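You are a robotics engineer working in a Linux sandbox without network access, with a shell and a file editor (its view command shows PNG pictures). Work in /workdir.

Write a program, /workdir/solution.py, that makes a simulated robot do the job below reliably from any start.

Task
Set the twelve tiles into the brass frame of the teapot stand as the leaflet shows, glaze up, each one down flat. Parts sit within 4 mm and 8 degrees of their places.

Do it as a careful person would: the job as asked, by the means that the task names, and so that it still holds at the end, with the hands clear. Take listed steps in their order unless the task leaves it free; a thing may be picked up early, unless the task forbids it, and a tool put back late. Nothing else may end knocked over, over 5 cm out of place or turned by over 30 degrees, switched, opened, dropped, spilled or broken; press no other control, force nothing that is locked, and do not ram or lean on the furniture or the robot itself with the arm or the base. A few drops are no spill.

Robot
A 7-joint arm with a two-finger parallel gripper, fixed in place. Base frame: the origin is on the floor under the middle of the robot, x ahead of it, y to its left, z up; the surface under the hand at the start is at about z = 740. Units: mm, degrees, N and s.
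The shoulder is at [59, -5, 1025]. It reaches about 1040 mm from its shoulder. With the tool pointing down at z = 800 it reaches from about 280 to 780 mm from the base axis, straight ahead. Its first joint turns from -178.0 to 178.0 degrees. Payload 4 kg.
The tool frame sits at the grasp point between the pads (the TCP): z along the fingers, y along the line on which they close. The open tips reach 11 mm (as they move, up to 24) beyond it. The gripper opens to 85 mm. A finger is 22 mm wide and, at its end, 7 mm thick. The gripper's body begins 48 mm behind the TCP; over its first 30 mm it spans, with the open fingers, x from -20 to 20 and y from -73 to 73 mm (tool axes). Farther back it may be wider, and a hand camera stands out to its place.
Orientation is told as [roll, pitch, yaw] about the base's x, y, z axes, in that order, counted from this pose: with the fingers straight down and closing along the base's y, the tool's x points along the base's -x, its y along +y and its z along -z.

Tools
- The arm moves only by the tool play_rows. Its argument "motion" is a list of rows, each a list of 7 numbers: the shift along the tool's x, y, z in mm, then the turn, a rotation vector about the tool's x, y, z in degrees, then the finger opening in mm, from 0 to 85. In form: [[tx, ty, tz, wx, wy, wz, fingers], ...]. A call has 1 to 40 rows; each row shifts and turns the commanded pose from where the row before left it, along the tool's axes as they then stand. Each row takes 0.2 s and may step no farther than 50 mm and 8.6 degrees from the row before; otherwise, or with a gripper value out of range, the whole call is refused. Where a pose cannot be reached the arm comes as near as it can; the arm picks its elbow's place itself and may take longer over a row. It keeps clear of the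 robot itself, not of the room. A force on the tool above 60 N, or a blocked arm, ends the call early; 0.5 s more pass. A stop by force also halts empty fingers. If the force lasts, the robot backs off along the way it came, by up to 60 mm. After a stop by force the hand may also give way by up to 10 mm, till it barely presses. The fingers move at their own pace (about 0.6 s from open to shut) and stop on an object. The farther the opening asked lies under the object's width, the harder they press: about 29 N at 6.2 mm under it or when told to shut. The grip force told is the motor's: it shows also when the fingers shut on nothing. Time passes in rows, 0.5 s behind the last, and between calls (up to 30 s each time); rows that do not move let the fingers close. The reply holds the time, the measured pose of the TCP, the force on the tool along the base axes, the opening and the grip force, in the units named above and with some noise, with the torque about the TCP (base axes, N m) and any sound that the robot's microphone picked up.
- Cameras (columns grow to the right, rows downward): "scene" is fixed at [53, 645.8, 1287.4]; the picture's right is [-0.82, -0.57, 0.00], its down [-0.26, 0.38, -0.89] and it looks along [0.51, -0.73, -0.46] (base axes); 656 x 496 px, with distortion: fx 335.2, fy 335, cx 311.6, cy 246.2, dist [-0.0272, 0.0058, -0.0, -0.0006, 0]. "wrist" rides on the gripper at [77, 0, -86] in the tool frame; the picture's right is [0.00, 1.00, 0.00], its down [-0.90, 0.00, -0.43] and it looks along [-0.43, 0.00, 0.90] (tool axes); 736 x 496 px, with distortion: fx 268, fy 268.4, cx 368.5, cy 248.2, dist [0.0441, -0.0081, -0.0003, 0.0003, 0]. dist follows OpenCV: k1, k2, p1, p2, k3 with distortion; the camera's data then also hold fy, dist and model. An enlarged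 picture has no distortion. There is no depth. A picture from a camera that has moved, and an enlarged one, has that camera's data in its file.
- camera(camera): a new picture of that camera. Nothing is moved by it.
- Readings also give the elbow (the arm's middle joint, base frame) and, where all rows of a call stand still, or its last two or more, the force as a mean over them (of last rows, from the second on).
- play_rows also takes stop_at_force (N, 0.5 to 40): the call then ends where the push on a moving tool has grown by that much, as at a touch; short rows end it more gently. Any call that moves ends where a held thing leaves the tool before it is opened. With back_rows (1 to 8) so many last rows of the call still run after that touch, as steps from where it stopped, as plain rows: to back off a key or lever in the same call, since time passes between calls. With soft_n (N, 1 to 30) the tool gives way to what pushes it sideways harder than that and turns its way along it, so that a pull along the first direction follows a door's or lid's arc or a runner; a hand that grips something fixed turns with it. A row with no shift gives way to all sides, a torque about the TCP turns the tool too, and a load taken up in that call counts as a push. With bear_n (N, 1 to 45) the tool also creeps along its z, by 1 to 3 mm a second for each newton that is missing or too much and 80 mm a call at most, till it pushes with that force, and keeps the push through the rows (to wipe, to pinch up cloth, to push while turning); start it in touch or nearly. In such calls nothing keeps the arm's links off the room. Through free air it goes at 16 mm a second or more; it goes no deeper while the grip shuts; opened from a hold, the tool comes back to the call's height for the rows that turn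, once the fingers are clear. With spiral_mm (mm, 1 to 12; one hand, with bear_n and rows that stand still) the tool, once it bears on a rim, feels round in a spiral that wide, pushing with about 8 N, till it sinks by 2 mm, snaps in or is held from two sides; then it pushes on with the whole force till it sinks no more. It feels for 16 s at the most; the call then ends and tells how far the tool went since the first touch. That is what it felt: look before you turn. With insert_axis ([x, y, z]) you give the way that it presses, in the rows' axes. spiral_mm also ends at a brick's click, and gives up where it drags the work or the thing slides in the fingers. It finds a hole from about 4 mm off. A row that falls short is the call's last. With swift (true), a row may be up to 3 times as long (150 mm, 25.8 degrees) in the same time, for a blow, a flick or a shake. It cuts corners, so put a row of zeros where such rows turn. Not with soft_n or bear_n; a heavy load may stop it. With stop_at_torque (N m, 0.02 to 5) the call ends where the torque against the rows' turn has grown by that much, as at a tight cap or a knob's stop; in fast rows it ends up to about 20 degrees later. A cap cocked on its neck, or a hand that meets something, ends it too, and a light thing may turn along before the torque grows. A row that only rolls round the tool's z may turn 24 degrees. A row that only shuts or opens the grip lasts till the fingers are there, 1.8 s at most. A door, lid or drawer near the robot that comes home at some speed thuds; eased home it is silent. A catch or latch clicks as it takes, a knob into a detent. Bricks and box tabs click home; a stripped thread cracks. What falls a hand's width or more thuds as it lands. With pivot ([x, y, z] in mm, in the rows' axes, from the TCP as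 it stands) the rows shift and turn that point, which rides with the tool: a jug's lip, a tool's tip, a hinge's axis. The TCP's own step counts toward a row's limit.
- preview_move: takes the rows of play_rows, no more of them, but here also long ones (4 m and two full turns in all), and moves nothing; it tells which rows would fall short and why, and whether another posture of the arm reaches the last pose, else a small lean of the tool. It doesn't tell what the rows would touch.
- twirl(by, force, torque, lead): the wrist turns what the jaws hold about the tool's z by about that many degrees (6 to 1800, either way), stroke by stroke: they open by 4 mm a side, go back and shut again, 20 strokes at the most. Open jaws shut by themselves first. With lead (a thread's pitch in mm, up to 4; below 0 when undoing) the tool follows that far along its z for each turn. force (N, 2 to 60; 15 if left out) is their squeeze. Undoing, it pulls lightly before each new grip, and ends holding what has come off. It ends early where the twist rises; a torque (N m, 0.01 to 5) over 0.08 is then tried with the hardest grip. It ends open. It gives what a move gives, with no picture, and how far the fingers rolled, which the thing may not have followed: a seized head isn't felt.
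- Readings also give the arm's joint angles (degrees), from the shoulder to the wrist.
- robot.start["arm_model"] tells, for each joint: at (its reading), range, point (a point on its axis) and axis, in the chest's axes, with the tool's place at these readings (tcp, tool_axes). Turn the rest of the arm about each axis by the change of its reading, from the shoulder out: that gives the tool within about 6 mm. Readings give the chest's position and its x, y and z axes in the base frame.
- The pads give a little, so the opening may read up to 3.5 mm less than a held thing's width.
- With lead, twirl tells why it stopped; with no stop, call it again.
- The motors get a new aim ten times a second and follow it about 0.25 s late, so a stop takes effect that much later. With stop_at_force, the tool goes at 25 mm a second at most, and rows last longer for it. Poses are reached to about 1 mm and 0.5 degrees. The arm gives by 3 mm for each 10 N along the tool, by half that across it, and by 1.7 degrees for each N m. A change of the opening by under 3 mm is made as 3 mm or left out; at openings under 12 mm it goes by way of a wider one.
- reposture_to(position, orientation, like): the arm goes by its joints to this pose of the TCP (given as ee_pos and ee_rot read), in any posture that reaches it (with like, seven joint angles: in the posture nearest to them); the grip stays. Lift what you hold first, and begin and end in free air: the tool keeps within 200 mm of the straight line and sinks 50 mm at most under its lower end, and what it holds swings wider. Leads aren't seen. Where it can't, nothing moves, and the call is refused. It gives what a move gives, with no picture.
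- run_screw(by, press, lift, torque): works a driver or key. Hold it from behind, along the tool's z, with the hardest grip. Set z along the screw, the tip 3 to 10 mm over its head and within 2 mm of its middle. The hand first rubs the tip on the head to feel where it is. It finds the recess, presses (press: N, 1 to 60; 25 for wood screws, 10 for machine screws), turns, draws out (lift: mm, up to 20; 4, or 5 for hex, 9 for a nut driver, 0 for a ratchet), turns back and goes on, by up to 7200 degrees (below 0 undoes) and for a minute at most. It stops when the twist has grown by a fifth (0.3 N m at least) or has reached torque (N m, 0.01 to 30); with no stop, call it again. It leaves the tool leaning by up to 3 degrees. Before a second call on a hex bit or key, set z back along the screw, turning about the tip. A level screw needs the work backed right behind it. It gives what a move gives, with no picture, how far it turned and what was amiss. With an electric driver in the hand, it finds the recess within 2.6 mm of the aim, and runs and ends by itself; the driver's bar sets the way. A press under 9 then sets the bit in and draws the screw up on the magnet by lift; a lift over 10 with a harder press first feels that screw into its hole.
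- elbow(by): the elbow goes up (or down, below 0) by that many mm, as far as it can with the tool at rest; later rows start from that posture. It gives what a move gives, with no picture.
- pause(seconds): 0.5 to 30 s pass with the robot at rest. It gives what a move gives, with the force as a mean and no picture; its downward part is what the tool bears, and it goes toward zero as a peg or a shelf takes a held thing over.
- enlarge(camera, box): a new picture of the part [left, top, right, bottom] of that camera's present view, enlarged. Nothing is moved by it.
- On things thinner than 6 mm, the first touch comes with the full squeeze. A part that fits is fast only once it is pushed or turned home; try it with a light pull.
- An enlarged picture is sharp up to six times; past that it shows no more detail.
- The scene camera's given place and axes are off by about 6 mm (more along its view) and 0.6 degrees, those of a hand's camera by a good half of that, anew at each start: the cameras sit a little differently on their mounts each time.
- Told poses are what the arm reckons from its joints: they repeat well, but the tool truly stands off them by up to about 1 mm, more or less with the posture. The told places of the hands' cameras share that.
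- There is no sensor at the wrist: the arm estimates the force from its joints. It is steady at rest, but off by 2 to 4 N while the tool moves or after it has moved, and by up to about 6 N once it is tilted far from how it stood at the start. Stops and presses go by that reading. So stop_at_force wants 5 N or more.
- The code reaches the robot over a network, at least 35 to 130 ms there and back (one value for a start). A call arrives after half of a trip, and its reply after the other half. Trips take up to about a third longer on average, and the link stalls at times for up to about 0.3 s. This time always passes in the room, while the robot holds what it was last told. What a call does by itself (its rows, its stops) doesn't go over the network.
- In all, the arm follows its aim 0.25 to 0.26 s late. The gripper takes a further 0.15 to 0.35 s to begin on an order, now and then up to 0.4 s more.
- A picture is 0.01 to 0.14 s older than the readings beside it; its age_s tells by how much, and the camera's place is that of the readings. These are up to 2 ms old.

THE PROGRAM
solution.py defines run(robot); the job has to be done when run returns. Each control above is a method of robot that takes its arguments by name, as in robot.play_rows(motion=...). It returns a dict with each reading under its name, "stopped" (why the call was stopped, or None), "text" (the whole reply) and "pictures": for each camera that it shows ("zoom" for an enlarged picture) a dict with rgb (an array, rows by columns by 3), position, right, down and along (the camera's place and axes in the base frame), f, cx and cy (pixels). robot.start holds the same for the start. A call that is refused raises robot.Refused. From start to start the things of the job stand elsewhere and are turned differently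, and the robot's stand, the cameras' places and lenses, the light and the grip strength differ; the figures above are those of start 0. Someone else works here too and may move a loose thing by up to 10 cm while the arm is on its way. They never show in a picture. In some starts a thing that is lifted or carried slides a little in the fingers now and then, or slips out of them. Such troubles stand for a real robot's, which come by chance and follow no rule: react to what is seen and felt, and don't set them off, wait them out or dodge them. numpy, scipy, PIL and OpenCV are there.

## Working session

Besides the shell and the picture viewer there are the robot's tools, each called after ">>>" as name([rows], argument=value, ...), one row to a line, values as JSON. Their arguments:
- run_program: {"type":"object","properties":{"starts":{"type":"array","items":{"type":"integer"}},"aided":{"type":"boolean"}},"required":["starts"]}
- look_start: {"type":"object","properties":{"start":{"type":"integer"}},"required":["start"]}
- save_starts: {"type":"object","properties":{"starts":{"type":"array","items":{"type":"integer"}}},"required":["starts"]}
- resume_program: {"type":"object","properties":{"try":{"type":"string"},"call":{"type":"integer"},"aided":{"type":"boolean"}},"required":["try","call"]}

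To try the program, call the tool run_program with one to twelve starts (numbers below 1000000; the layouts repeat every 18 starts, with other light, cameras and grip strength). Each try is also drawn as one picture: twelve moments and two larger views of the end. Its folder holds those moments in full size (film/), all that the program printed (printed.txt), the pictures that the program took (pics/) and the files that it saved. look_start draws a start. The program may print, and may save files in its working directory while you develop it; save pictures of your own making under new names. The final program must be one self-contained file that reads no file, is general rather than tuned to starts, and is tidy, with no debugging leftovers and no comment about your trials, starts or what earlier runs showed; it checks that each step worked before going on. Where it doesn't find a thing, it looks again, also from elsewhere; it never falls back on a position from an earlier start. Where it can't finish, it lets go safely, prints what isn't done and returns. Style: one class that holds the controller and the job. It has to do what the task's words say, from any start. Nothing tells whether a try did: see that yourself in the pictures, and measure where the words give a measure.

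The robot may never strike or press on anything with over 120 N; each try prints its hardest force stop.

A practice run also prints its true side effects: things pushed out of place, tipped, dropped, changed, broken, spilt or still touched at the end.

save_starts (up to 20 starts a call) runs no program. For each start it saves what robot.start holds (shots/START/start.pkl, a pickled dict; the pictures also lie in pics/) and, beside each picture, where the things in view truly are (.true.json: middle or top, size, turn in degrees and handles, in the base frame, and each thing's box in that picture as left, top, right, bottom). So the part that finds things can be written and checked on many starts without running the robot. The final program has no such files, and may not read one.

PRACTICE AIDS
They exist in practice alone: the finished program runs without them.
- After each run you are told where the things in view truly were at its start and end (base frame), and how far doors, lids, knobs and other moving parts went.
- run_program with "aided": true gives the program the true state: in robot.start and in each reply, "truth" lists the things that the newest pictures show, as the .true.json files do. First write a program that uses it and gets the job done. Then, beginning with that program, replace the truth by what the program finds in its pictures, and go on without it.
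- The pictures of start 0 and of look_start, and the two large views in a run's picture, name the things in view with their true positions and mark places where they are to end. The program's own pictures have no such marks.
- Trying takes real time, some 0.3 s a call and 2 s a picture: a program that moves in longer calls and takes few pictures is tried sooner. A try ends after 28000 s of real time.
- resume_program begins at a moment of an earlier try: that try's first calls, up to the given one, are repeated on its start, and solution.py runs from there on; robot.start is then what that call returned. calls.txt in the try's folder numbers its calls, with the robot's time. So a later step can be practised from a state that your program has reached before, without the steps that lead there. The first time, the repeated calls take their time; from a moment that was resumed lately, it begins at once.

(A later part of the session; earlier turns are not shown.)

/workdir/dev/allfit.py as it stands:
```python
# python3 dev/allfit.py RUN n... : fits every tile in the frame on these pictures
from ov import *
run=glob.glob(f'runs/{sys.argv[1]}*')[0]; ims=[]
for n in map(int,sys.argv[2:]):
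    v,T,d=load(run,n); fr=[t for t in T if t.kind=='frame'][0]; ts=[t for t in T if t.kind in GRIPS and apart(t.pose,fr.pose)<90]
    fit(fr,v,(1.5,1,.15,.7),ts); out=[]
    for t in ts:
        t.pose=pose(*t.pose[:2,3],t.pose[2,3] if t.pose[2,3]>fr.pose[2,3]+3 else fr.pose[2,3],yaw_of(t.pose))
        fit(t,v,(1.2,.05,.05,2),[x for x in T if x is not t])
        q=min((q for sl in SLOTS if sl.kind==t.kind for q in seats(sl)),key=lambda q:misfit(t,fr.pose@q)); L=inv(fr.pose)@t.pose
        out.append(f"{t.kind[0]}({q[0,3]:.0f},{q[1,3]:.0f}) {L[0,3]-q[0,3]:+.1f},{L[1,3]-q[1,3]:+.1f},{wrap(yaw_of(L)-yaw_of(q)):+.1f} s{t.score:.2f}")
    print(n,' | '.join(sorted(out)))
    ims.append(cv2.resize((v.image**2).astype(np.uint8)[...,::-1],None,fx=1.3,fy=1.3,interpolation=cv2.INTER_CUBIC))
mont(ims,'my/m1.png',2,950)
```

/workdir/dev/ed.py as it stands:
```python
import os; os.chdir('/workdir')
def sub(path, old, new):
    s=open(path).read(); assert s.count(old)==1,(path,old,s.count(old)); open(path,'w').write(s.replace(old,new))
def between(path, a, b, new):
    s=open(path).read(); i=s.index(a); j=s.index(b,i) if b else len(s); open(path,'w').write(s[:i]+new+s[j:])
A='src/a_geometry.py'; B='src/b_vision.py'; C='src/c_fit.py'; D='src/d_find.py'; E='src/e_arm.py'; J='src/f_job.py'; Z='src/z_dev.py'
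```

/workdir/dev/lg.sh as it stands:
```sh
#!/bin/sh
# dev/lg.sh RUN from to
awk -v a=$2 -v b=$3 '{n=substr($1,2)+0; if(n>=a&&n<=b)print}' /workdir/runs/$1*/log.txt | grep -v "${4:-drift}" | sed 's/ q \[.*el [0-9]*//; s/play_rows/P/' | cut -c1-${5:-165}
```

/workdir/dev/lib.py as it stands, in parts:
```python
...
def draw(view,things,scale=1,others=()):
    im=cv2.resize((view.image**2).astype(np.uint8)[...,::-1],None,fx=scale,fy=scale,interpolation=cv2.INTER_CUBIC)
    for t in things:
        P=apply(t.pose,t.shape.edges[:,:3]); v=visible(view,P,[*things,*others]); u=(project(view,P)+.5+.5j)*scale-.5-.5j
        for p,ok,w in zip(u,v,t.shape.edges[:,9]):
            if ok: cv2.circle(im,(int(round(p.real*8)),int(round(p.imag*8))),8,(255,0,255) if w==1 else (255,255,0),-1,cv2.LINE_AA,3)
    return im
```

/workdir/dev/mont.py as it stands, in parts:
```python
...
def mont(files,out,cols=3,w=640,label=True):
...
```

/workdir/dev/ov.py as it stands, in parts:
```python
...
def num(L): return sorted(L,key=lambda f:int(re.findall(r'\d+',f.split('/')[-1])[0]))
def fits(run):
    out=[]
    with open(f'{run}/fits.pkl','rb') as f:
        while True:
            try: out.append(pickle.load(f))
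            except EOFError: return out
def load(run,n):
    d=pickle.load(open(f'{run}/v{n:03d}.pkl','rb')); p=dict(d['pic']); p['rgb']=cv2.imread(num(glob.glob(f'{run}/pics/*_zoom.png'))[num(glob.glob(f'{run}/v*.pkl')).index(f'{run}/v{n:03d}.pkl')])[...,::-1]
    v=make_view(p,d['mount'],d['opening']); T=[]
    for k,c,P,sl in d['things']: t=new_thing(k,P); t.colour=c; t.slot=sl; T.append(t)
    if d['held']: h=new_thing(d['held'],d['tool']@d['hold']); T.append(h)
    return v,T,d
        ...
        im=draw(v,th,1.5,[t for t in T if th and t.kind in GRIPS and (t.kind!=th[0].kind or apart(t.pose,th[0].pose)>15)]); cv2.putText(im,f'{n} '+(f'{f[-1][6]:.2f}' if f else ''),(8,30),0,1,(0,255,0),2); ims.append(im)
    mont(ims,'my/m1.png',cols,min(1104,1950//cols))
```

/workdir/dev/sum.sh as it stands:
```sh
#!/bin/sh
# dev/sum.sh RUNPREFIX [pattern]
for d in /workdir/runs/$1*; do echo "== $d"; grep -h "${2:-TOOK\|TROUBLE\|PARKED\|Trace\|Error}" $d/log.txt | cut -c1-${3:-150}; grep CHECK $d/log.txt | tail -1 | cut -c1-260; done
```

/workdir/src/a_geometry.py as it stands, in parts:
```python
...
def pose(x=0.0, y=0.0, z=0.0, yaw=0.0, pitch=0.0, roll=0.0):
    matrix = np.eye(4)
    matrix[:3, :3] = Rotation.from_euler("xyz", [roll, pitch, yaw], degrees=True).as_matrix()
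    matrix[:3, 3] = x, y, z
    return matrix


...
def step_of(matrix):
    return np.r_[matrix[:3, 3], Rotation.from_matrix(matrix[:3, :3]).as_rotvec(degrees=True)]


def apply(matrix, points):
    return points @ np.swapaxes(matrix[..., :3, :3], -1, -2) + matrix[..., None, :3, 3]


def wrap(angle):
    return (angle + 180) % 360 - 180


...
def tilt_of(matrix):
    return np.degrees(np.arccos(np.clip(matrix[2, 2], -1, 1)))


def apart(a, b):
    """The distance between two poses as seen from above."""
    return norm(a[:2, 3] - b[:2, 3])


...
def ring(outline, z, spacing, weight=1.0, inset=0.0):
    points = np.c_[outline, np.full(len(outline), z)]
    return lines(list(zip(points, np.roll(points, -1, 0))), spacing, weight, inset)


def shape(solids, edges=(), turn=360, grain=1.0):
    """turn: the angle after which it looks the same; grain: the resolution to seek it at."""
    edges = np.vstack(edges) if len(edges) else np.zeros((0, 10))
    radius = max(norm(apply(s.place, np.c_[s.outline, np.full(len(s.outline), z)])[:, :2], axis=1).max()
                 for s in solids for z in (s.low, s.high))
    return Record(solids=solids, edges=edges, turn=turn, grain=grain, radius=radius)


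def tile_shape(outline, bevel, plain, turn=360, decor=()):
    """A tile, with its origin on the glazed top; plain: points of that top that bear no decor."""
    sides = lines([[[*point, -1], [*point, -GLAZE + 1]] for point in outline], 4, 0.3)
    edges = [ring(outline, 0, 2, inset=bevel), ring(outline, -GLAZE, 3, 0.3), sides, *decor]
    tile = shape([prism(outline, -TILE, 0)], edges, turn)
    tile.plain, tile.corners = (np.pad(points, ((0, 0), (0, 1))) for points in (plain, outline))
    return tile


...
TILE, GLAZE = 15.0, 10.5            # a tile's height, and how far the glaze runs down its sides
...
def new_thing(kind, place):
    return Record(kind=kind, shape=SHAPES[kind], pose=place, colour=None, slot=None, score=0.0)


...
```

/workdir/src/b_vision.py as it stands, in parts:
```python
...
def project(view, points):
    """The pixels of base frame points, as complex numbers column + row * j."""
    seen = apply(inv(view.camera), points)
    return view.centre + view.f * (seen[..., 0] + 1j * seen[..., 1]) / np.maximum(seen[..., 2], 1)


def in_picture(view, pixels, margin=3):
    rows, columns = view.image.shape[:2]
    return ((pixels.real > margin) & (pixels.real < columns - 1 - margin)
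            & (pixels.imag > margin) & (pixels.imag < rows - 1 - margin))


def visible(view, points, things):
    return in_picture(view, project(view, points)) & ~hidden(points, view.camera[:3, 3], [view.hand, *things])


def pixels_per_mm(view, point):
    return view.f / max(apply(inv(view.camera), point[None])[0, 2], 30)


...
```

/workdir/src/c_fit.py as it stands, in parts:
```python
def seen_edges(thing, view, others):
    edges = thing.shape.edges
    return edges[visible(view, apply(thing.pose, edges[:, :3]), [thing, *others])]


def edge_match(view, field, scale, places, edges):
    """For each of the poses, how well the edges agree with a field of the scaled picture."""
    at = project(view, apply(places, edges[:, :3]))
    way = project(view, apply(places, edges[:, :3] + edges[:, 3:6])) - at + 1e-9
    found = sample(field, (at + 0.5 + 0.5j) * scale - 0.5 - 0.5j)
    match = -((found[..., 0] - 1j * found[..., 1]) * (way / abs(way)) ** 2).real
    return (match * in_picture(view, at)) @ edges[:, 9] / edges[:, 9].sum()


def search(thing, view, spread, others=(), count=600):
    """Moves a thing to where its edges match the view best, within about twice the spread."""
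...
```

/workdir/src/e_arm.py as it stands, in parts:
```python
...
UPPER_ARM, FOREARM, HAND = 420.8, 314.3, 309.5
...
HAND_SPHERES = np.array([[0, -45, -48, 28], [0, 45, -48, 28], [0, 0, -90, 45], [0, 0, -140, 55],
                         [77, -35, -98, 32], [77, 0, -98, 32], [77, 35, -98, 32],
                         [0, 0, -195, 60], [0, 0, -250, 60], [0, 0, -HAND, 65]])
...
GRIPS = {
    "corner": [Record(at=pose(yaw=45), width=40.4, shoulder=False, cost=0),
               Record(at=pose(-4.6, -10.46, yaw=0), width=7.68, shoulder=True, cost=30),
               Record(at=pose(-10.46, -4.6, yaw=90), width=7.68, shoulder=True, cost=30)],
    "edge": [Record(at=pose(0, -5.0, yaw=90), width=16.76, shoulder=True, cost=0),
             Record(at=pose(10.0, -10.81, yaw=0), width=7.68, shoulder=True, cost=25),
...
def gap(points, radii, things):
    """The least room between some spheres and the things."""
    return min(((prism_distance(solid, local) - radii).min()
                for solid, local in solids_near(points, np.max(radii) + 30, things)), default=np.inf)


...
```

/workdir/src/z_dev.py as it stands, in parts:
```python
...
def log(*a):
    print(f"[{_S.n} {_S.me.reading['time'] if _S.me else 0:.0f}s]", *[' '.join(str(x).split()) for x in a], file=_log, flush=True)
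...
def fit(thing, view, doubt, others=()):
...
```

```bash
cd /workdir && for x in "6 56 60" "9 114 118" "10 75 79" "5 96 102"; do set -- $x; echo "-- $1"; dev/lg.sh 012_start$1/../012_start$1 $2 $3 2>/dev/null; done; for x in "8 166 168" "9 149 149" "10 104 104"; do set -- $x; echo "-- $1"; awk -v a=$2 -v b=$3 '{n=substr($1,2)+0; if(n>=a-1&&n<=b)print}' runs/012_start$1/log.txt | grep -v "fit" | cut -c1-230; done
```

```text
-- 6
[56 98s] P 10  [723.9, 311.5, 809.5] [0.0, 19.8, 132.4] w 52.0 f [1.7, 1.2, -0.3]   2.1
[57 101s] fit takeF corner 0.93 (730.03 306.04 761.56 y87.1 t4.7) d [-0.05 -0.58 2.65 1.82 -4.32 -0.1 ] 
[57 101s] fit takeL corner 0.87 (729.84 306.26 758.91 y87.3 t0.0) d [ 0.16 -0.38 0. 0. -0. 0.05] 
[58 101s] P 2  [725.8, 310.5, 793.8] [-1.7, 15.8, 131.9] w 52.0 f [0.3, 0.8, 0.0]   0.8
[59 102s] P 7 F [725.4, 310.7, 777.0] [-1.6, 15.8, 131.9] w 52.0 f [0.8, -0.3, -0.5]   1.4
[60 104s] P 3  [726.1, 311.2, 779.9] [-1.8, 15.9, 131.5] w 0.0 f [0.8, 0.7, 3.5]   2.8
[60 106s] TROUBLE in take the fingers did not close on the tile
-- 9
[114 186s] P 11  [771.4, 440.0, 803.9] [0.2, 30.2, -127.6] w 52.0 f [-0.9, -1.6, 0.1]   3.1
[115 191s] fit takeF corner 0.93 (778.30 448.40 755.52 y7.4 t4.1) d [ 0.24 0.16 0.6 -1.44 3.81 0.14] 
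[115 191s] fit takeL corner 0.90 (778.20 448.30 754.92 y7.6 t0.0) d [ 0.13 0.08 0. -0. 0. 0.2 ] 
[116 191s] P 2  [772.1, 439.9, 786.1] [-2.0, 26.2, -128.5] w 52.0 f [0.7, -0.4, 0.1]   0.8
[117 192s] P 7 F [772.4, 439.7, 769.4] [-2.0, 26.2, -128.5] w 52.0 f [-1.4, 0.1, 1.7]   1.6
[118 194s] P 3  [772.3, 439.9, 769.5] [-2.0, 26.2, -128.5] w 0.0 f [-1.5, -0.6, -0.5]   1.7
[118 195s] TROUBLE in take the fingers did not close on the tile
-- 10
[75 128s] P 7  [711.8, 345.8, 813.7] [0.3, 10.1, 179.0] w 20.1 f [-0.4, 0.5, 1.1]   1.6
[76 131s] fit takeF corner 0.93 (723.26 355.05 759.34 y89.7 t4.3) d [-0.39 -0.02 0.51 0.56 4.25 0.88] 
[76 131s] fit takeL corner 0.89 (723.20 355.22 758.83 y88.6 t0.0) d [-0.22 0.05 0. 0. -0. -0.16] 
[77 131s] P 2  [712.6, 346.5, 795.7] [4.1, 9.2, -179.6] w 20.1 f [-0.1, 0.9, 0.6]   0.8
[78 132s] P 7 F [713.3, 346.1, 779.9] [4.1, 9.2, -179.6] w 20.1 f [-0.2, 1.5, 0.8]   1.3
[79 134s] P 3  [713.0, 346.4, 780.4] [4.5, 9.5, -179.6] w 0.0 f [-0.2, 1.4, -0.9]   1.5
[79 135s] TROUBLE in take the fingers did not close on the tile
-- 5
[96 155s] P 12  [757.6, 560.8, 801.8] [0.0, 40.1, -147.0] w 52.6 f [-1.4, 1.1, 0.5]   2.4
[97 159s] fit takeF corner 0.94 (769.48 567.33 755.96 y-12.4 t1.9) d [-0.52 -0.67 0.75 -1.89 0.24 -0.18] 
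[97 159s] fit takeL corner 0.94 (769.49 567.31 755.22 y-12.3 t0.0) d [-0.5 -0.69 0. -0. 0. -0.1 ] 
[98 159s] P 2  [756.6, 560.0, 781.4] [0.1, 39.8, -147.0] w 52.6 f [-0.7, 1.4, 0.3]   0.7
[99 160s] P 7 F [757.3, 559.4, 766.3] [0.0, 39.8, -147.5] w 52.6 f [-1.3, 1.5, 2.0]   1.4
[100 162s] P 3  [757.4, 559.2, 766.2] [0.1, 39.8, -147.5] w 40.3 f [-1.2, 1.5, 1.8]   2.2
[101 164s] P 5  [757.5, 559.9, 798.9] [0.1, 39.8, -147.5] w 40.3 f [-1.7, 0.8, 0.6]   1.7
[101 166s] TOOK black (769.49 567.31 755.22 y-12.3 t0.0) grip 40.4 cost 18 lean 40 hold [ 4.15 -0.37 17.75]
[102 166s] P 13  [750.4, 516.1, 797.9] [0.2, 39.7, -169.8] w 0.0 f [-0.2, 3.6, 1.1] stopped in row 4: the held thing left the tool; the commanded pose is now the mea
[102 167s] TROUBLE in park the tile slipped out of the fingers
-- 8
[165 279s] CHECK 5 c-0.9+1.1/0.96 e+0.2+0.6/0.93 c+0.3+0.2/0.94 c+0.9+1.1/0.95 c-0.6+0.2/0.95 J 1.7 1.9 1.1 1.5
[166 279s] play_rows 25  [548.1, -266.9, 810.8] [0.0, 4.4, 31.7] w 28.7 f [0.8, 2.6, -0.4] q [-175 -80 -86 76 -77 95 -75] el 1090   4.0
[166 285s] drift [ 44.05 41.7 -2.43 1.17 4.3 -30.53]
[166 285s] TROUBLE in take the arm fell short of its aim
[167 285s] play_rows 3  [549.2, -264.8, 850.0] [-0.1, 4.3, 32.3] w 28.7 f [-0.5, 0.7, -0.9] q [-176 -73 -90 74 -70 94 -77] el 1139   0.9
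[167 286s] drift [-2.03 1.21 -0.24 0.15 -0.1 -0.6 ]
[168 286s] play_rows 27  [403.4, 70.4, 1112.4] [0.0, 25.1, 174.7] w 85.0 f [-0.2, 1.6, -0.1] q [-84 -40 -48 108 -43 78 34] el 1345   4.4
[168 292s] drift [-0.17 19.6 8.25 -2.27 -0.4 4.79]
[168 292s] TROUBLE in find_furniture the arm fell short of its aim
-- 9
[149 245s] play_rows 17  [562.8, 556.3, 1058.8] [-0.1, 25.6, -178.8] w 84.8 f [-0.2, -2.3, -1.6] q [ 56 65 -30 1 51 98 -50] el 1206   4.0
[149 253s] drift [ 2.05 23.7 2.21 0.62 0.1 -1.08]
[149 253s] TROUBLE in find_tiles the arm fell short of its aim
-- 10
[104 173s] play_rows 17  [561.4, 557.5, 1059.5] [-0.2, 25.6, -178.8] w 84.7 f [-0.3, 0.2, 1.0] q [ 56 64 0 2 21 98 -49] el 1210   4.3
[104 182s] drift [ 1.13 22.5 0.89 0.72 0.1 -1.08]
[104 182s] TROUBLE in find_tiles the arm fell short of its aim
```

```bash
cd /workdir && for s in 8 1 11; do echo "-- $s"; grep "play_rows" runs/012_start$s/log.txt | python3 -c "
import sys,re
last=None;out=[]
for l in sys.stdin:
    n=int(l.split()[0][1:]); rows=int(l.split()[3]); q=[int(x) for x in re.search(r'q \[(.*?)\]',l).group(1).split()]; el=re.search(r'el (\d+)',l).group(1)
    if rows>6: out.append(f'{n}:{q[0]},{q[2]},{q[6]}/{el}')
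print(' '.join(out))"; done; cat > dev/ov2.py <<'EOF'
# python3 dev/ov2.py cols RUN:n[:k] ... overlays of fit k (default last) on that call's picture
from ov import *
ims=[]; cols=int(sys.argv[1])
for a in sys.argv[2:]:
    a=a.split(':'); run=glob.glob(f'runs/{a[0]}')[0]; n=int(a[1]); v,T,d=load(run,n); f=[x for x in fits(run) if x[0]==n]
    if len(a)>2 and a[2]=='x' or not f: th=[]
    else: f=f[int(a[2]) if len(a)>2 else -1]; th=[new_thing(f[2],f[5])]
    im=draw(v,th,1.0); cv2.putText(im,':'.join(a)+(f' {f[6]:.2f}' if th else ''),(8,20),0,.6,(0,255,0),2); ims.append(im)
mont(ims,'my/m1.png',cols,min(736,1950//cols))
EOF
python3 dev/ov2.py 3 012_start6:57:x 012_start9:115:x 012_start10:76:x 012_start6:57:0 012_start9:115:0 012_start10:76:0 012_start6:57 012_start9:115 012_start10:76
```

```text
-- 8
9:-22,15,44/1443 11:36,-21,-64/1418 13:-19,-16,-18/1379 20:-12,-18,-13/1287 22:-23,-46,83/1291 24:1,8,-104/1334 26:-12,-20,-10/1310 28:-9,-24,-16/1434 32:-41,-6,41/1443 34:26,-39,-69/1410 36:-17,-37,-27/1442 40:-59,-28,37/1425 44:38,-32,-69/1359 48:-38,-23,-41/1328 51:-37,-21,-42/1311 54:-11,-22,-62/1323 59:-10,-21,-63/1312 65:-9,-10,-50/1369 67:9,-22,-73/1327 70:9,-22,-76/1308 73:-33,-45,23/1283 78:-32,-43,22/1272 84:-9,-9,-41/1369 86:-59,-26,-17/1327 89:-58,-24,-21/1308 92:-15,-21,-54/1277 98:-14,-20,-55/1265 103:-10,-10,-47/1369 105:9,-63,67/1207 108:9,-62,65/1186 111:-18,-49,17/1222 116:-18,-48,18/1210 124:-11,-12,-53/1369 126:-12,18,-160/1297 129:-12,17,-158/1279 132:-15,-29,-14/1260 136:-18,-29,-17/1274 143:-9,-74,131/1161 146:-96,-134,-44/1429 150:-163,-111,61/1431 152:-104,-135,-37/1406 154:-124,-129,-3/1439 158:-175,-107,75/1385 162:-98,-89,-16/1254 164:-143,-111,77/1263 166:-175,-86,-75/1090 168:-84,-48,34/1345
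-- 1
9:-22,15,44/1443 11:37,-21,-64/1418 13:-9,-19,-20/1371 20:-1,-21,-14/1264 22:-10,-47,84/1270 24:10,4,-107/1315 26:0,-22,-11/1287 28:-8,-24,-16/1434 34:-49,-14,43/1428 38:42,-24,-67/1366 40:-14,-20,-41/1227 43:-14,-19,-41/1210 46:1,-35,17/1215 51:0,-36,17/1200 57:2,-11,-35/1357 59:-21,-5,-61/1191 62:-22,-6,-60/1175 65:-13,-34,18/1292 71:-12,-32,16/1280 76:4,-8,-27/1357 78:36,12,-82/1153 81:36,13,-83/1139 84:20,12,-64/1290 88:19,11,-66/1279 97:5,-8,-27/1358 99:23,-30,8/1151 102:22,-30,8/1139 105:-14,-55,102/1200 111:-14,-54,102/1190 118:7,-3,-10/1359 123:-13,-10,8/1271 126:6,-8,-12/1249 134:6,-8,-12/1238 144:-28,-22,-8/1265 147:-27,-21,-8/1248 150:-6,-43,53/1234 156:-5,-42,53/1222 163:4,-8,-27/1357 165:23,-12,-44/1215 168:23,-11,-44/1200 171:8,4,-91/1286 179:8,4,-91/1275 184:3,-10,-32/1357 186:32,-16,-40/1175 189:31,-16,-41/1161 192:23,26,-172/1278 196:25,29,-169/1264 201:2,-10,-34/1357 203:-23,-23,-21/1321 206:-22,-21,-22/1303 209:-2,-30,-9/1279 220:-32,-21,-27/1311 223:-31,-20,-26/1288 226:-7,-32,0/1238 237:15,-33,-36/1253 240:15,-32,-37/1238 243:-3,-37,-7/1224 256:23,-48,2/1184 259:23,-46,2/1165 262:-15,-44,-12/1258
-- 11
7:-4,-3,-3/1385 14:3,-4,-2/1293 16:-10,-32,91/1313 18:16,24,-95/1324 20:3,-3,-2/1318 22:14,-7,-24/1437 26:-20,17,45/1443 28:38,-19,-63/1418 30:5,-12,-22/1443 34:-37,2,48/1429 38:47,-13,-63/1371 40:-15,-10,-27/1221 43:-14,-9,-27/1198 46:-2,-23,8/1247 50:-1,-22,8/1235 59:16,-44,100/1147 62:16,-44,99/1131 65:-12,-32,1/1281 69:-11,-31,1/1270 76:-2,-10,-37/1367 78:18,-43,15/1135 81:18,-42,15/1117 84:37,-4,-98/1259 94:20,-19,-76/1217 97:-8,-16,-71/1277 103:-9,-17,-71/1264 109:-4,-13,-49/1365 111:-16,-9,-48/1148 114:-16,-8,-50/1134 117:-7,2,-72/1304 127:-22,-16,-32/1201 130:-13,-49,73/1257 138:-13,-49,72/1244 145:1,-6,-22/1368 150:-24,-22,11/1250 153:-3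,-16,-30/1269 159:-3,-15,-30/1259 166:-32,-25,1/1239 169:-32,-24,1/1222 172:-11,-42,38/1246 177:-10,-41,38/1238 186:0,-7,-31/1367 188:16,-18,-37/1230 191:16,-17,-37/1213 194:4,4,-106/1310 202:4,4,-105/1298 208:-1,-9,-39/1367 210:24,-25,-32/1183 213:24,-25,-32/1168 216:-22,-58,116/1236 222:-22,-57,115/1227 229:2,-4,-16/1368 231:-23,-13,-1/1321 234:-23,-12,-2/1303 237:2,-14,-15/1304 248:-33,-13,-10/1296 251:-32,-13,-10/1274 254:-8,-19,-8/1279 269:7,-34,-26/1267 272:8,-33,-27/1250 275:-7,-31,-20/1251 286:16,-42,-35/1226 289:17,-41,-35/1207 292:-19,-41,-28/1282
```

View /workdir/my/m1.png

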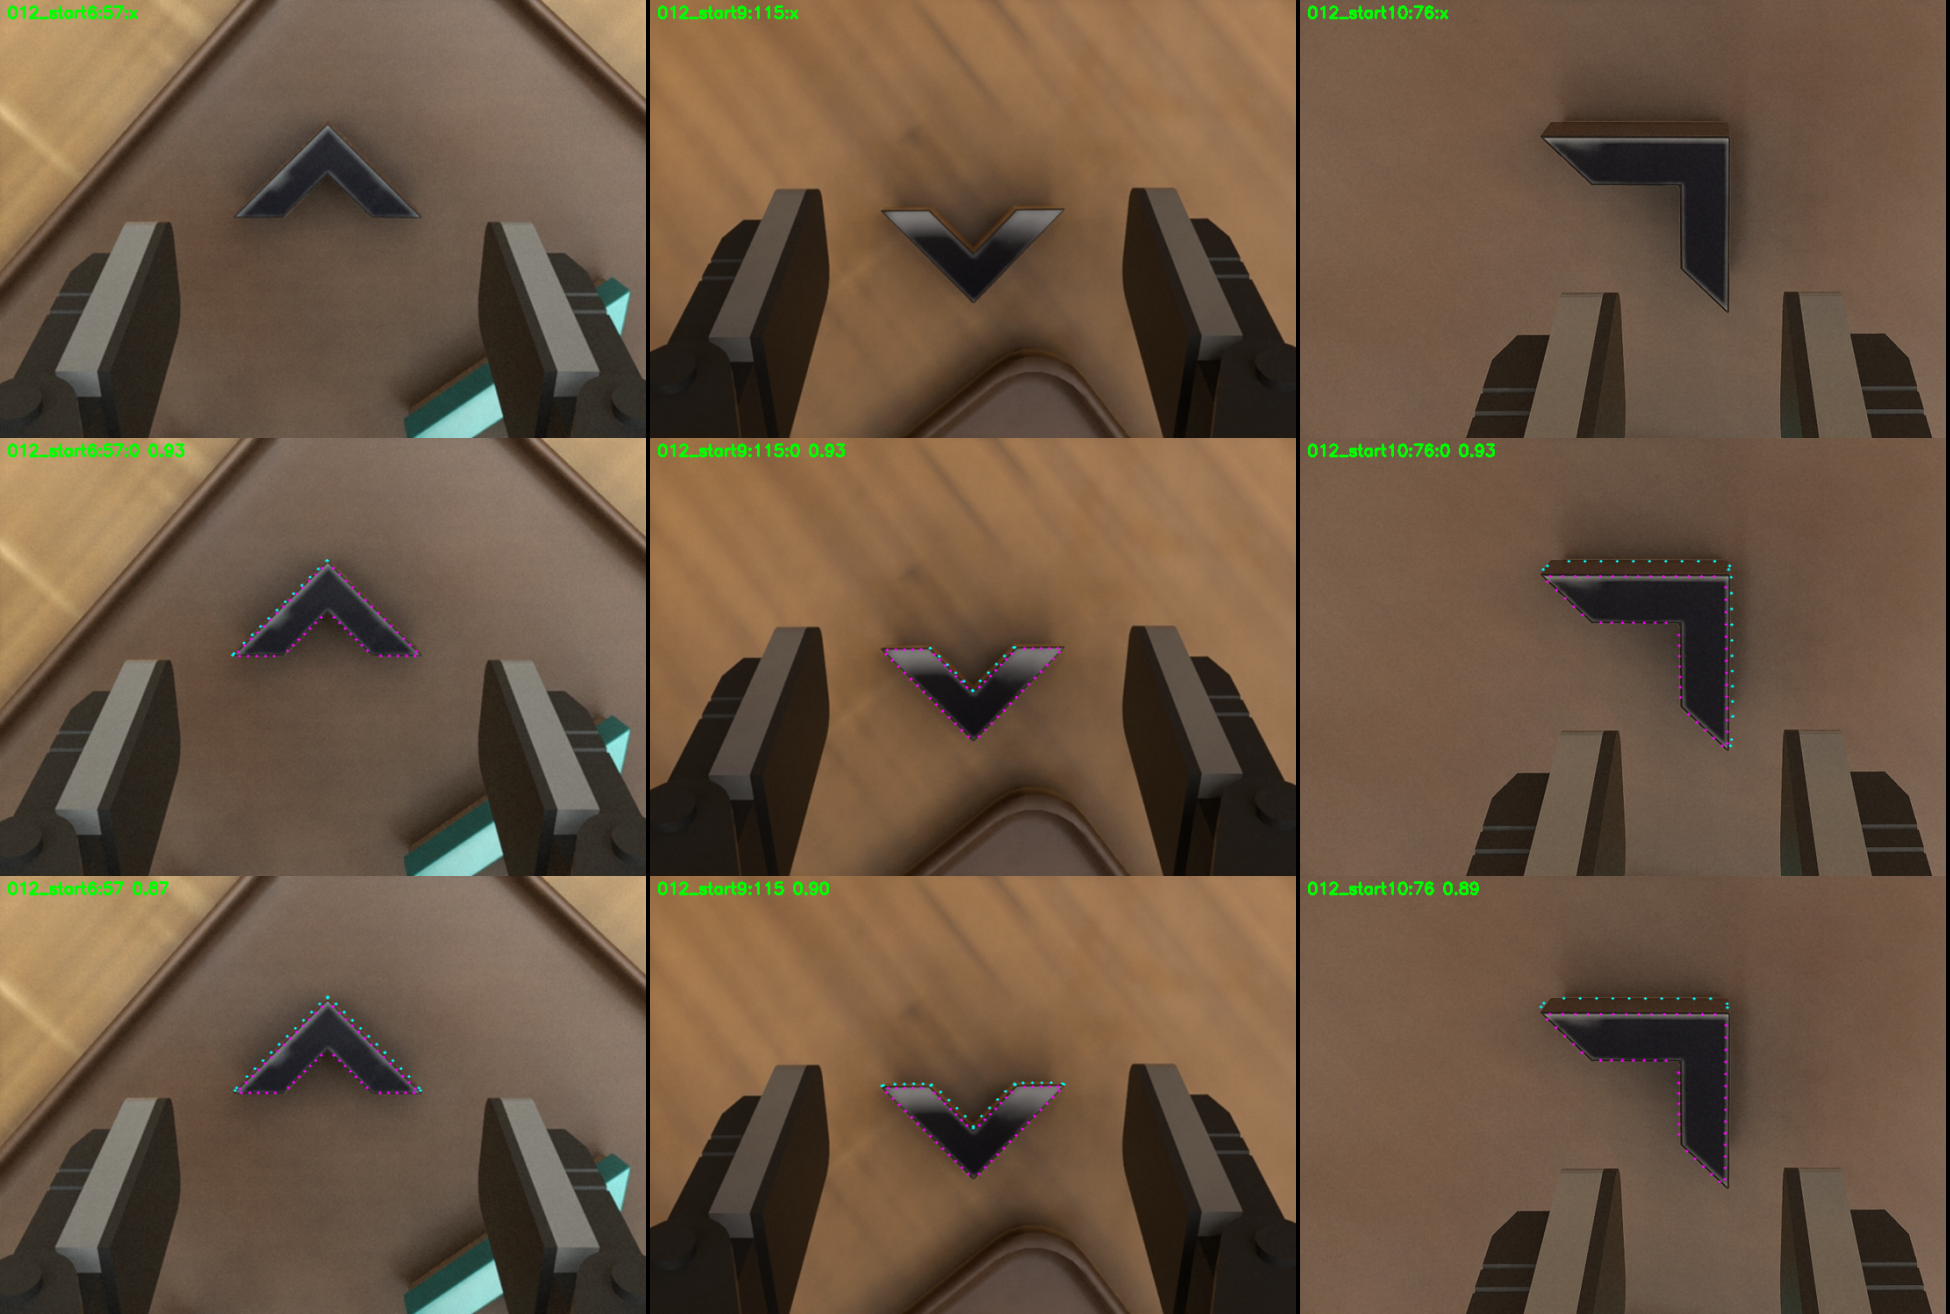

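```bash
cd /workdir && cat > dev/crop.py <<'EOF'
# python3 dev/crop.py RUN from to x y z half : crops round a point in all pictures of these calls that show it
from ov import *
ims=[]
for a in sys.argv[1:]:
    r,n0,n1,x,y,z,h=a.split(','); run=glob.glob(f'runs/{r}')[0]; P=np.array([[float(x),float(y),float(z)]]); k=0
    for f in num(glob.glob(f'{run}/v*.pkl')):
        n=int(f[-7:-4])
        if int(n0)<=n<=int(n1):
            v,T,d=load(run,n); u=project(v,P)
            if in_picture(v,u,15)[0] and pixels_per_mm(v,P[0])>1.2 and k<4:
                R=float(h)*pixels_per_mm(v,P[0]); s=200/R; M=np.array([[s,0,200-s*u[0].real],[0,s,200-s*u[0].imag]])
                im=cv2.warpAffine((v.image**2).astype(np.uint8)[...,::-1],M,(400,400),flags=cv2.INTER_CUBIC); cv2.putText(im,f'{r} {n}',(8,20),0,.6,(0,255,0),2); ims.append(im); k+=1
mont(ims,'my/m1.png',4,400)
EOF
python3 dev/crop.py 012_start9,119,149,791,469,745,50 012_start10,80,104,729,340,758,50; python3 - <<'EOF'
import glob
print(open(glob.glob('/workdir/runs/012_start5/calls.txt')[0]).read().splitlines()[100:103])
EOF
grep "stopped in" runs/012_start5/log.txt | cut -c150-400 | head -3
```

```text
['101 165.9 s play_rows', '102 167.2 s play_rows', '103 168.6 s play_rows']
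ce on the tool changed by as much as was asked; the commanded pose now lies on the row's line, as far along as the tool got  2.6
eld thing left the tool; the commanded pose is now the measured one  1.4
force on the tool changed by as much as was asked; the commanded pose now lies on the row's line, as far along as the tool got  3.1
```

View /workdir/my/m1.png

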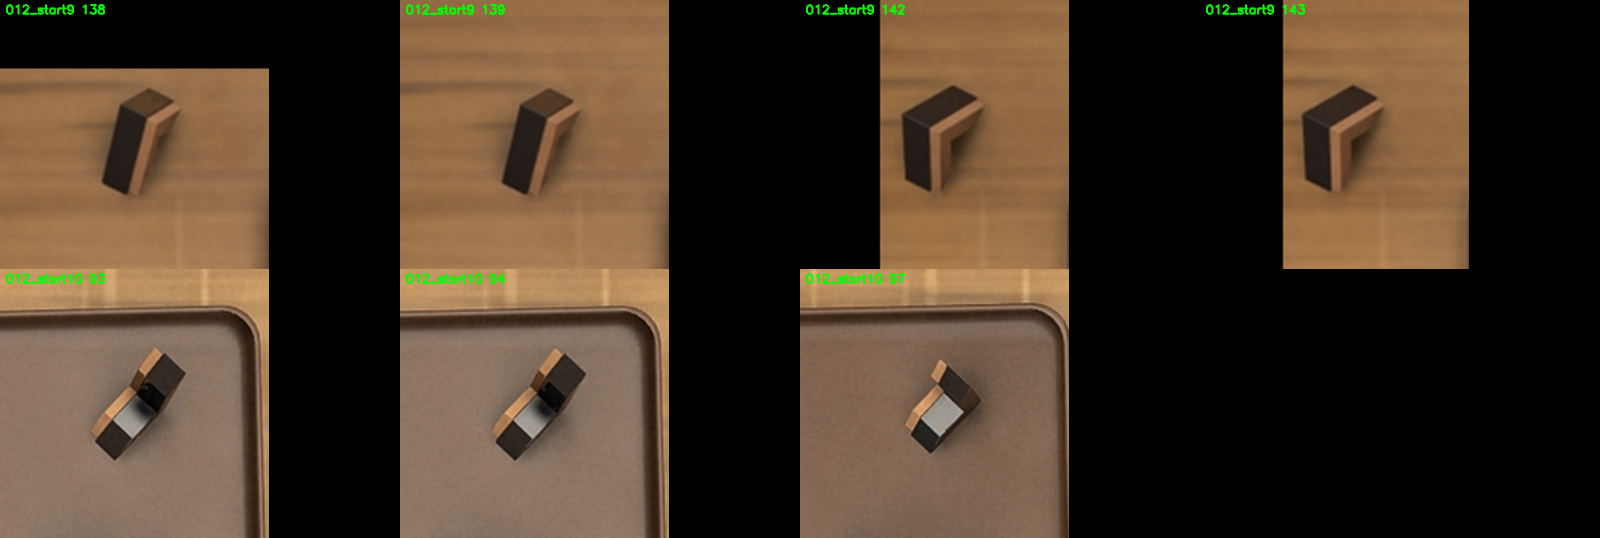

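```bash
cd /workdir
cat > dev/t9.py <<'EOF'
from ov import *
import lib
from multiprocessing import Pool
def work(a):
    run,n,who,kind,exp=a
    v,T,d=load(run,n)
    others=[] if who.startswith('see_held') else [t for t in T if not(t.kind==kind and apart(t.pose,exp)<8)]
    slack=2.5 if who.startswith('take') else 1.5
    out=[]
    for pert in (np.eye(4), pose(z=2.0), pose(pitch=6)):
        e=exp@pert
        L,F=new_thing(kind,e),new_thing(kind,e)
        fit(L,v,(slack,.05,.05,2.5),others); fit(F,v,(slack,2.5,3,2.5),others)
        out+= [L.score,F.score,*step_of(inv(exp)@F.pose)[2:3],tilt_of(inv(exp)@F.pose)]
    eye=apply(inv(exp),v.camera[None,:3,3])[0]
    return (run[5:],n,who,kind,np.degrees(np.arctan2(norm(eye[:2]),eye[2])),d['opening'],*out)
if __name__=='__main__':
    S=[]
    for run in sorted(glob.glob('runs/01[12]_*')):
        for f in fits(run):
            if f[1] in('takeL','see_heldL') and f[6]>.75 and (f[2]=='corner' or f[0]%3==0): S.append((run,f[0],f[1],f[2],f[3]))
    with Pool(2) as p: R=p.map(work,S)
    pickle.dump(R,open('my/t9.pkl','wb'))
    for who in('takeL','see_heldL'):
        for kind in GRIPS:
            for lo,hi in((0,20),(20,90)):
                a=np.array([r[6:] for r in R if r[2]==who and r[3]==kind and lo<=r[4]<hi])
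                if len(a)==0: continue
                q=lambda x,p=(50,95,100):'/'.join(f'{v:.2f}' for v in np.percentile(x,p))
                print(f"{who:9} {kind:6} {lo:2} n={len(a):3} L {q(a[:,0],(0,50))} gain {q(a[:,1]-a[:,0])} z {a[:,2].mean():.2f}+-{a[:,2].std():.2f} tilt {q(a[:,3])} | gain z2 {q(a[:,5]-a[:,4],(10,50))} p6 {q(a[:,9]-a[:,8],(10,50))}")
EOF
export OMP_NUM_THREADS=1 OPENBLAS_NUM_THREADS=1; time python3 dev/t9.py
```

```text
takeL     corner  0 n= 20 L 0.87/0.95 gain 0.00/0.04/0.05 z 0.38+-0.91 tilt 2.02/4.88/5.09 | gain z2 0.00/0.01 p6 0.00/0.02
takeL     corner 20 n= 38 L 0.90/0.98 gain 0.01/0.03/0.05 z 0.33+-0.82 tilt 0.47/1.16/1.73 | gain z2 0.01/0.02 p6 0.09/0.16
takeL     edge   20 n=  8 L 0.92/0.94 gain 0.00/0.01/0.01 z -0.12+-0.51 tilt 0.31/0.64/0.66 | gain z2 0.03/0.05 p6 0.10/0.11
takeL     star   20 n= 14 L 0.85/0.92 gain 0.01/0.06/0.06 z -0.15+-0.60 tilt 0.23/1.15/1.29 | gain z2 0.01/0.02 p6 0.33/0.43
see_heldL corner  0 n= 13 L 0.83/0.96 gain 0.01/0.04/0.05 z 0.75+-1.21 tilt 0.65/2.41/2.59 | gain z2 -0.01/0.01 p6 0.01/0.05
see_heldL corner 20 n= 80 L 0.78/0.97 gain 0.01/0.06/0.10 z 0.89+-0.66 tilt 0.35/2.33/4.07 | gain z2 0.00/0.02 p6 0.07/0.16
see_heldL edge   20 n= 25 L 0.82/0.95 gain 0.01/0.05/0.15 z 0.71+-0.63 tilt 0.31/0.90/1.12 | gain z2 0.02/0.04 p6 0.08/0.13
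see_heldL star   20 n= 17 L 0.77/0.91 gain 0.01/0.10/0.13 z 0.49+-0.54 tilt 0.23/1.29/1.56 | gain z2 0.05/0.12 p6 0.39/0.44
real	0m38.647s
user	1m14.885s
sys	0m0.784s
```

```bash
cd /workdir && PYTHONPATH=dev python3 - <<'EOF'
from ed import *
sub(C,'''    edges = thing.shape.edges
    return edges[visible(view, apply(thing.pose, edges[:, :3]), [thing, *others])]
''','''    """The edges that the view shows, without the feet of walls that it only grazes."""
    edges = thing.shape.edges
    rays = apply(inv(thing.pose), view.camera[None, :3, 3]) - edges[:, :3]
    grazed = (edges[:, 2] == -GLAZE) & ((rays * edges[:, 6:9]).sum(1) < 0.2 * norm(rays, axis=1))
    return edges[~grazed & visible(view, apply(thing.pose, edges[:, :3]), [thing, *others])]
''')
sub(A,'ring(outline, -GLAZE, 3, 0.3)','ring(outline, -GLAZE, 3, 0.3, 0.01)')
EOF
export OMP_NUM_THREADS=1 OPENBLAS_NUM_THREADS=1; time python3 dev/t9.py; cat > dev/elb.py <<'EOF'
from lib import *
import re
rows=[]
for run in sorted(glob.glob(sys.argv[1])):
    L=open(run+'/log.txt').read(); m=re.findall(r"'leaflet', '\((\S+) (\S+) (\S+) y(\S+)",L)[-1]; leaf=new_thing('leaflet',pose(float(m[0]),float(m[1]),740,float(m[3])))
    worst=(1e9,)
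    for l in L.splitlines():
        m=re.match(r'\[(\d+) .*?\] \w+ \d+ F? \[(.*?)\] \[(.*?)\] .* q \[(.*?)\] el (\d+)',l)
        if not m: continue
        p=np.array(eval(m[2])); r=eval(m[3]); q=np.array(m[4].split(),float)
        tool=pose(*p,r[2],r[1],r[0])@pose(pitch=180); S=np.array([60,0,1025.]); W=p-HAND*tool[:3,2]
        El=S+UPPER_ARM*np.array([np.sin(np.radians(q[1]))*np.cos(np.radians(q[0])),np.sin(np.radians(q[1]))*np.sin(np.radians(q[0])),np.cos(np.radians(q[1]))])
        line=W-S; u=line/norm(line); off=(El-S)-u*((El-S)@u); up=np.array([0,0,1])-u*u[2]; sw=np.degrees(np.arccos(off@up/norm(off)/norm(up)))
        tw=wrap(r[2]+180-np.degrees(np.arctan2(line[1],line[0])))
        pts=np.r_[np.linspace(S+.4*(El-S),El,9),np.linspace(El,W,9)]
        g=gap(pts,58,[leaf]); h=gap(apply(tool,HAND_SPHERES[:,:3]),HAND_SPHERES[:,3],[leaf]); worst=min(worst,(min(g,h),round(g),round(h),int(m[1])))
        rows.append((tw,sw))
    print(run[5:],worst[1:],end='; ')
a=np.array(rows); print()
for lo in range(-180,180,45):
    b=a[(a[:,0]>=lo)&(a[:,0]<lo+45)]
    if len(b): print(lo,len(b),np.percentile(b[:,1],(50,90,100)).round())
EOF
python3 dev/elb.py 'runs/01[12]_*'
```

```text
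takeL     corner  0 n= 20 L 0.87/0.94 gain 0.01/0.05/0.05 z 0.38+-0.93 tilt 1.47/3.81/4.20 | gain z2 0.00/0.01 p6 0.00/0.01
takeL     corner 20 n= 38 L 0.90/0.98 gain 0.01/0.03/0.04 z 0.43+-0.86 tilt 0.30/1.08/1.69 | gain z2 0.00/0.01 p6 0.09/0.16
takeL     edge   20 n=  8 L 0.92/0.94 gain 0.00/0.01/0.01 z -0.11+-0.53 tilt 0.31/0.62/0.65 | gain z2 0.03/0.05 p6 0.10/0.11
takeL     star   20 n= 14 L 0.85/0.92 gain 0.00/0.06/0.06 z -0.34+-0.62 tilt 0.23/1.26/1.28 | gain z2 0.01/0.02 p6 0.33/0.43
see_heldL corner  0 n= 13 L 0.87/0.96 gain 0.01/0.03/0.04 z 0.44+-1.30 tilt 0.39/2.51/3.04 | gain z2 -0.00/0.01 p6 0.01/0.02
see_heldL corner 20 n= 80 L 0.78/0.97 gain 0.01/0.04/0.10 z 0.83+-0.68 tilt 0.38/2.43/4.30 | gain z2 0.00/0.02 p6 0.07/0.16
see_heldL edge   20 n= 25 L 0.82/0.95 gain 0.01/0.05/0.14 z 0.72+-0.62 tilt 0.31/0.92/1.13 | gain z2 0.02/0.04 p6 0.08/0.13
see_heldL star   20 n= 17 L 0.78/0.91 gain 0.01/0.10/0.12 z 0.34+-0.51 tilt 0.24/1.27/1.55 | gain z2 0.06/0.11 p6 0.40/0.43
real	0m38.618s
user	1m14.314s
sys	0m0.715s
Traceback (most recent call last):
  File "/workdir/dev/elb.py", line 16, in <module>
    g=gap(pts,58,[leaf]); h=gap(apply(tool,HAND_SPHERES[:,:3]),HAND_SPHERES[:,3],[leaf]); worst=min(worst,(min(g,h),round(g),round(h),int(m[1])))
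                                                                                                                             ~~~~~^^^
OverflowError: cannot convert float infinity to integer
```

```bash
cd /workdir && PYTHONPATH=dev python3 - <<'EOF'
from ed import *
between(C,'    """The edges that the view shows, without','def edge_match','''    edges = thing.shape.edges
    return edges[visible(view, apply(thing.pose, edges[:, :3]), [thing, *others])]


''')
sub(A,'ring(outline, -GLAZE, 3, 0.3, 0.01)','ring(outline, -GLAZE, 3, 0.3)')
sub('dev/elb.py','round(g),round(h)','round(min(g,999)),round(min(h,999))')
EOF
python3 dev/elb.py 'runs/01[12]_*'; grep -h "stopped in" runs/01[12]*/log.txt | grep -o "stopped in row [0-9]*: [^;]*" | sed 's/row [0-9]*//' | sort | uniq -c
```

```text
011_start1 (67, 170, 140); 011_start2 (13, 999, 120); 011_start3 (30, 999, 276); 011_start4 (9, 999, 123); 012_start1 (35, 999, 102); 012_start10 (54, 999, 78); 012_start11 (17, 999, 81); 012_start5 (2, 999, 124); 012_start6 (39, 999, 80); 012_start7 (35, 999, 102); 012_start8 (211, 63, 119); 012_start9 (3, 999, 117); 
-180 13 [13. 19. 24.]
-135 123 [ 6. 31. 86.]
-90 185 [ 10.  20. 132.]
-45 842 [10. 28. 68.]
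0 647 [19. 37. 55.]
45 130 [35. 52. 58.]
90 88 [43. 53. 57.]
135 75 [50. 61. 70.]
     17 stopped in : the force on the tool changed by as much as was asked
      1 stopped in : the held thing left the tool
```

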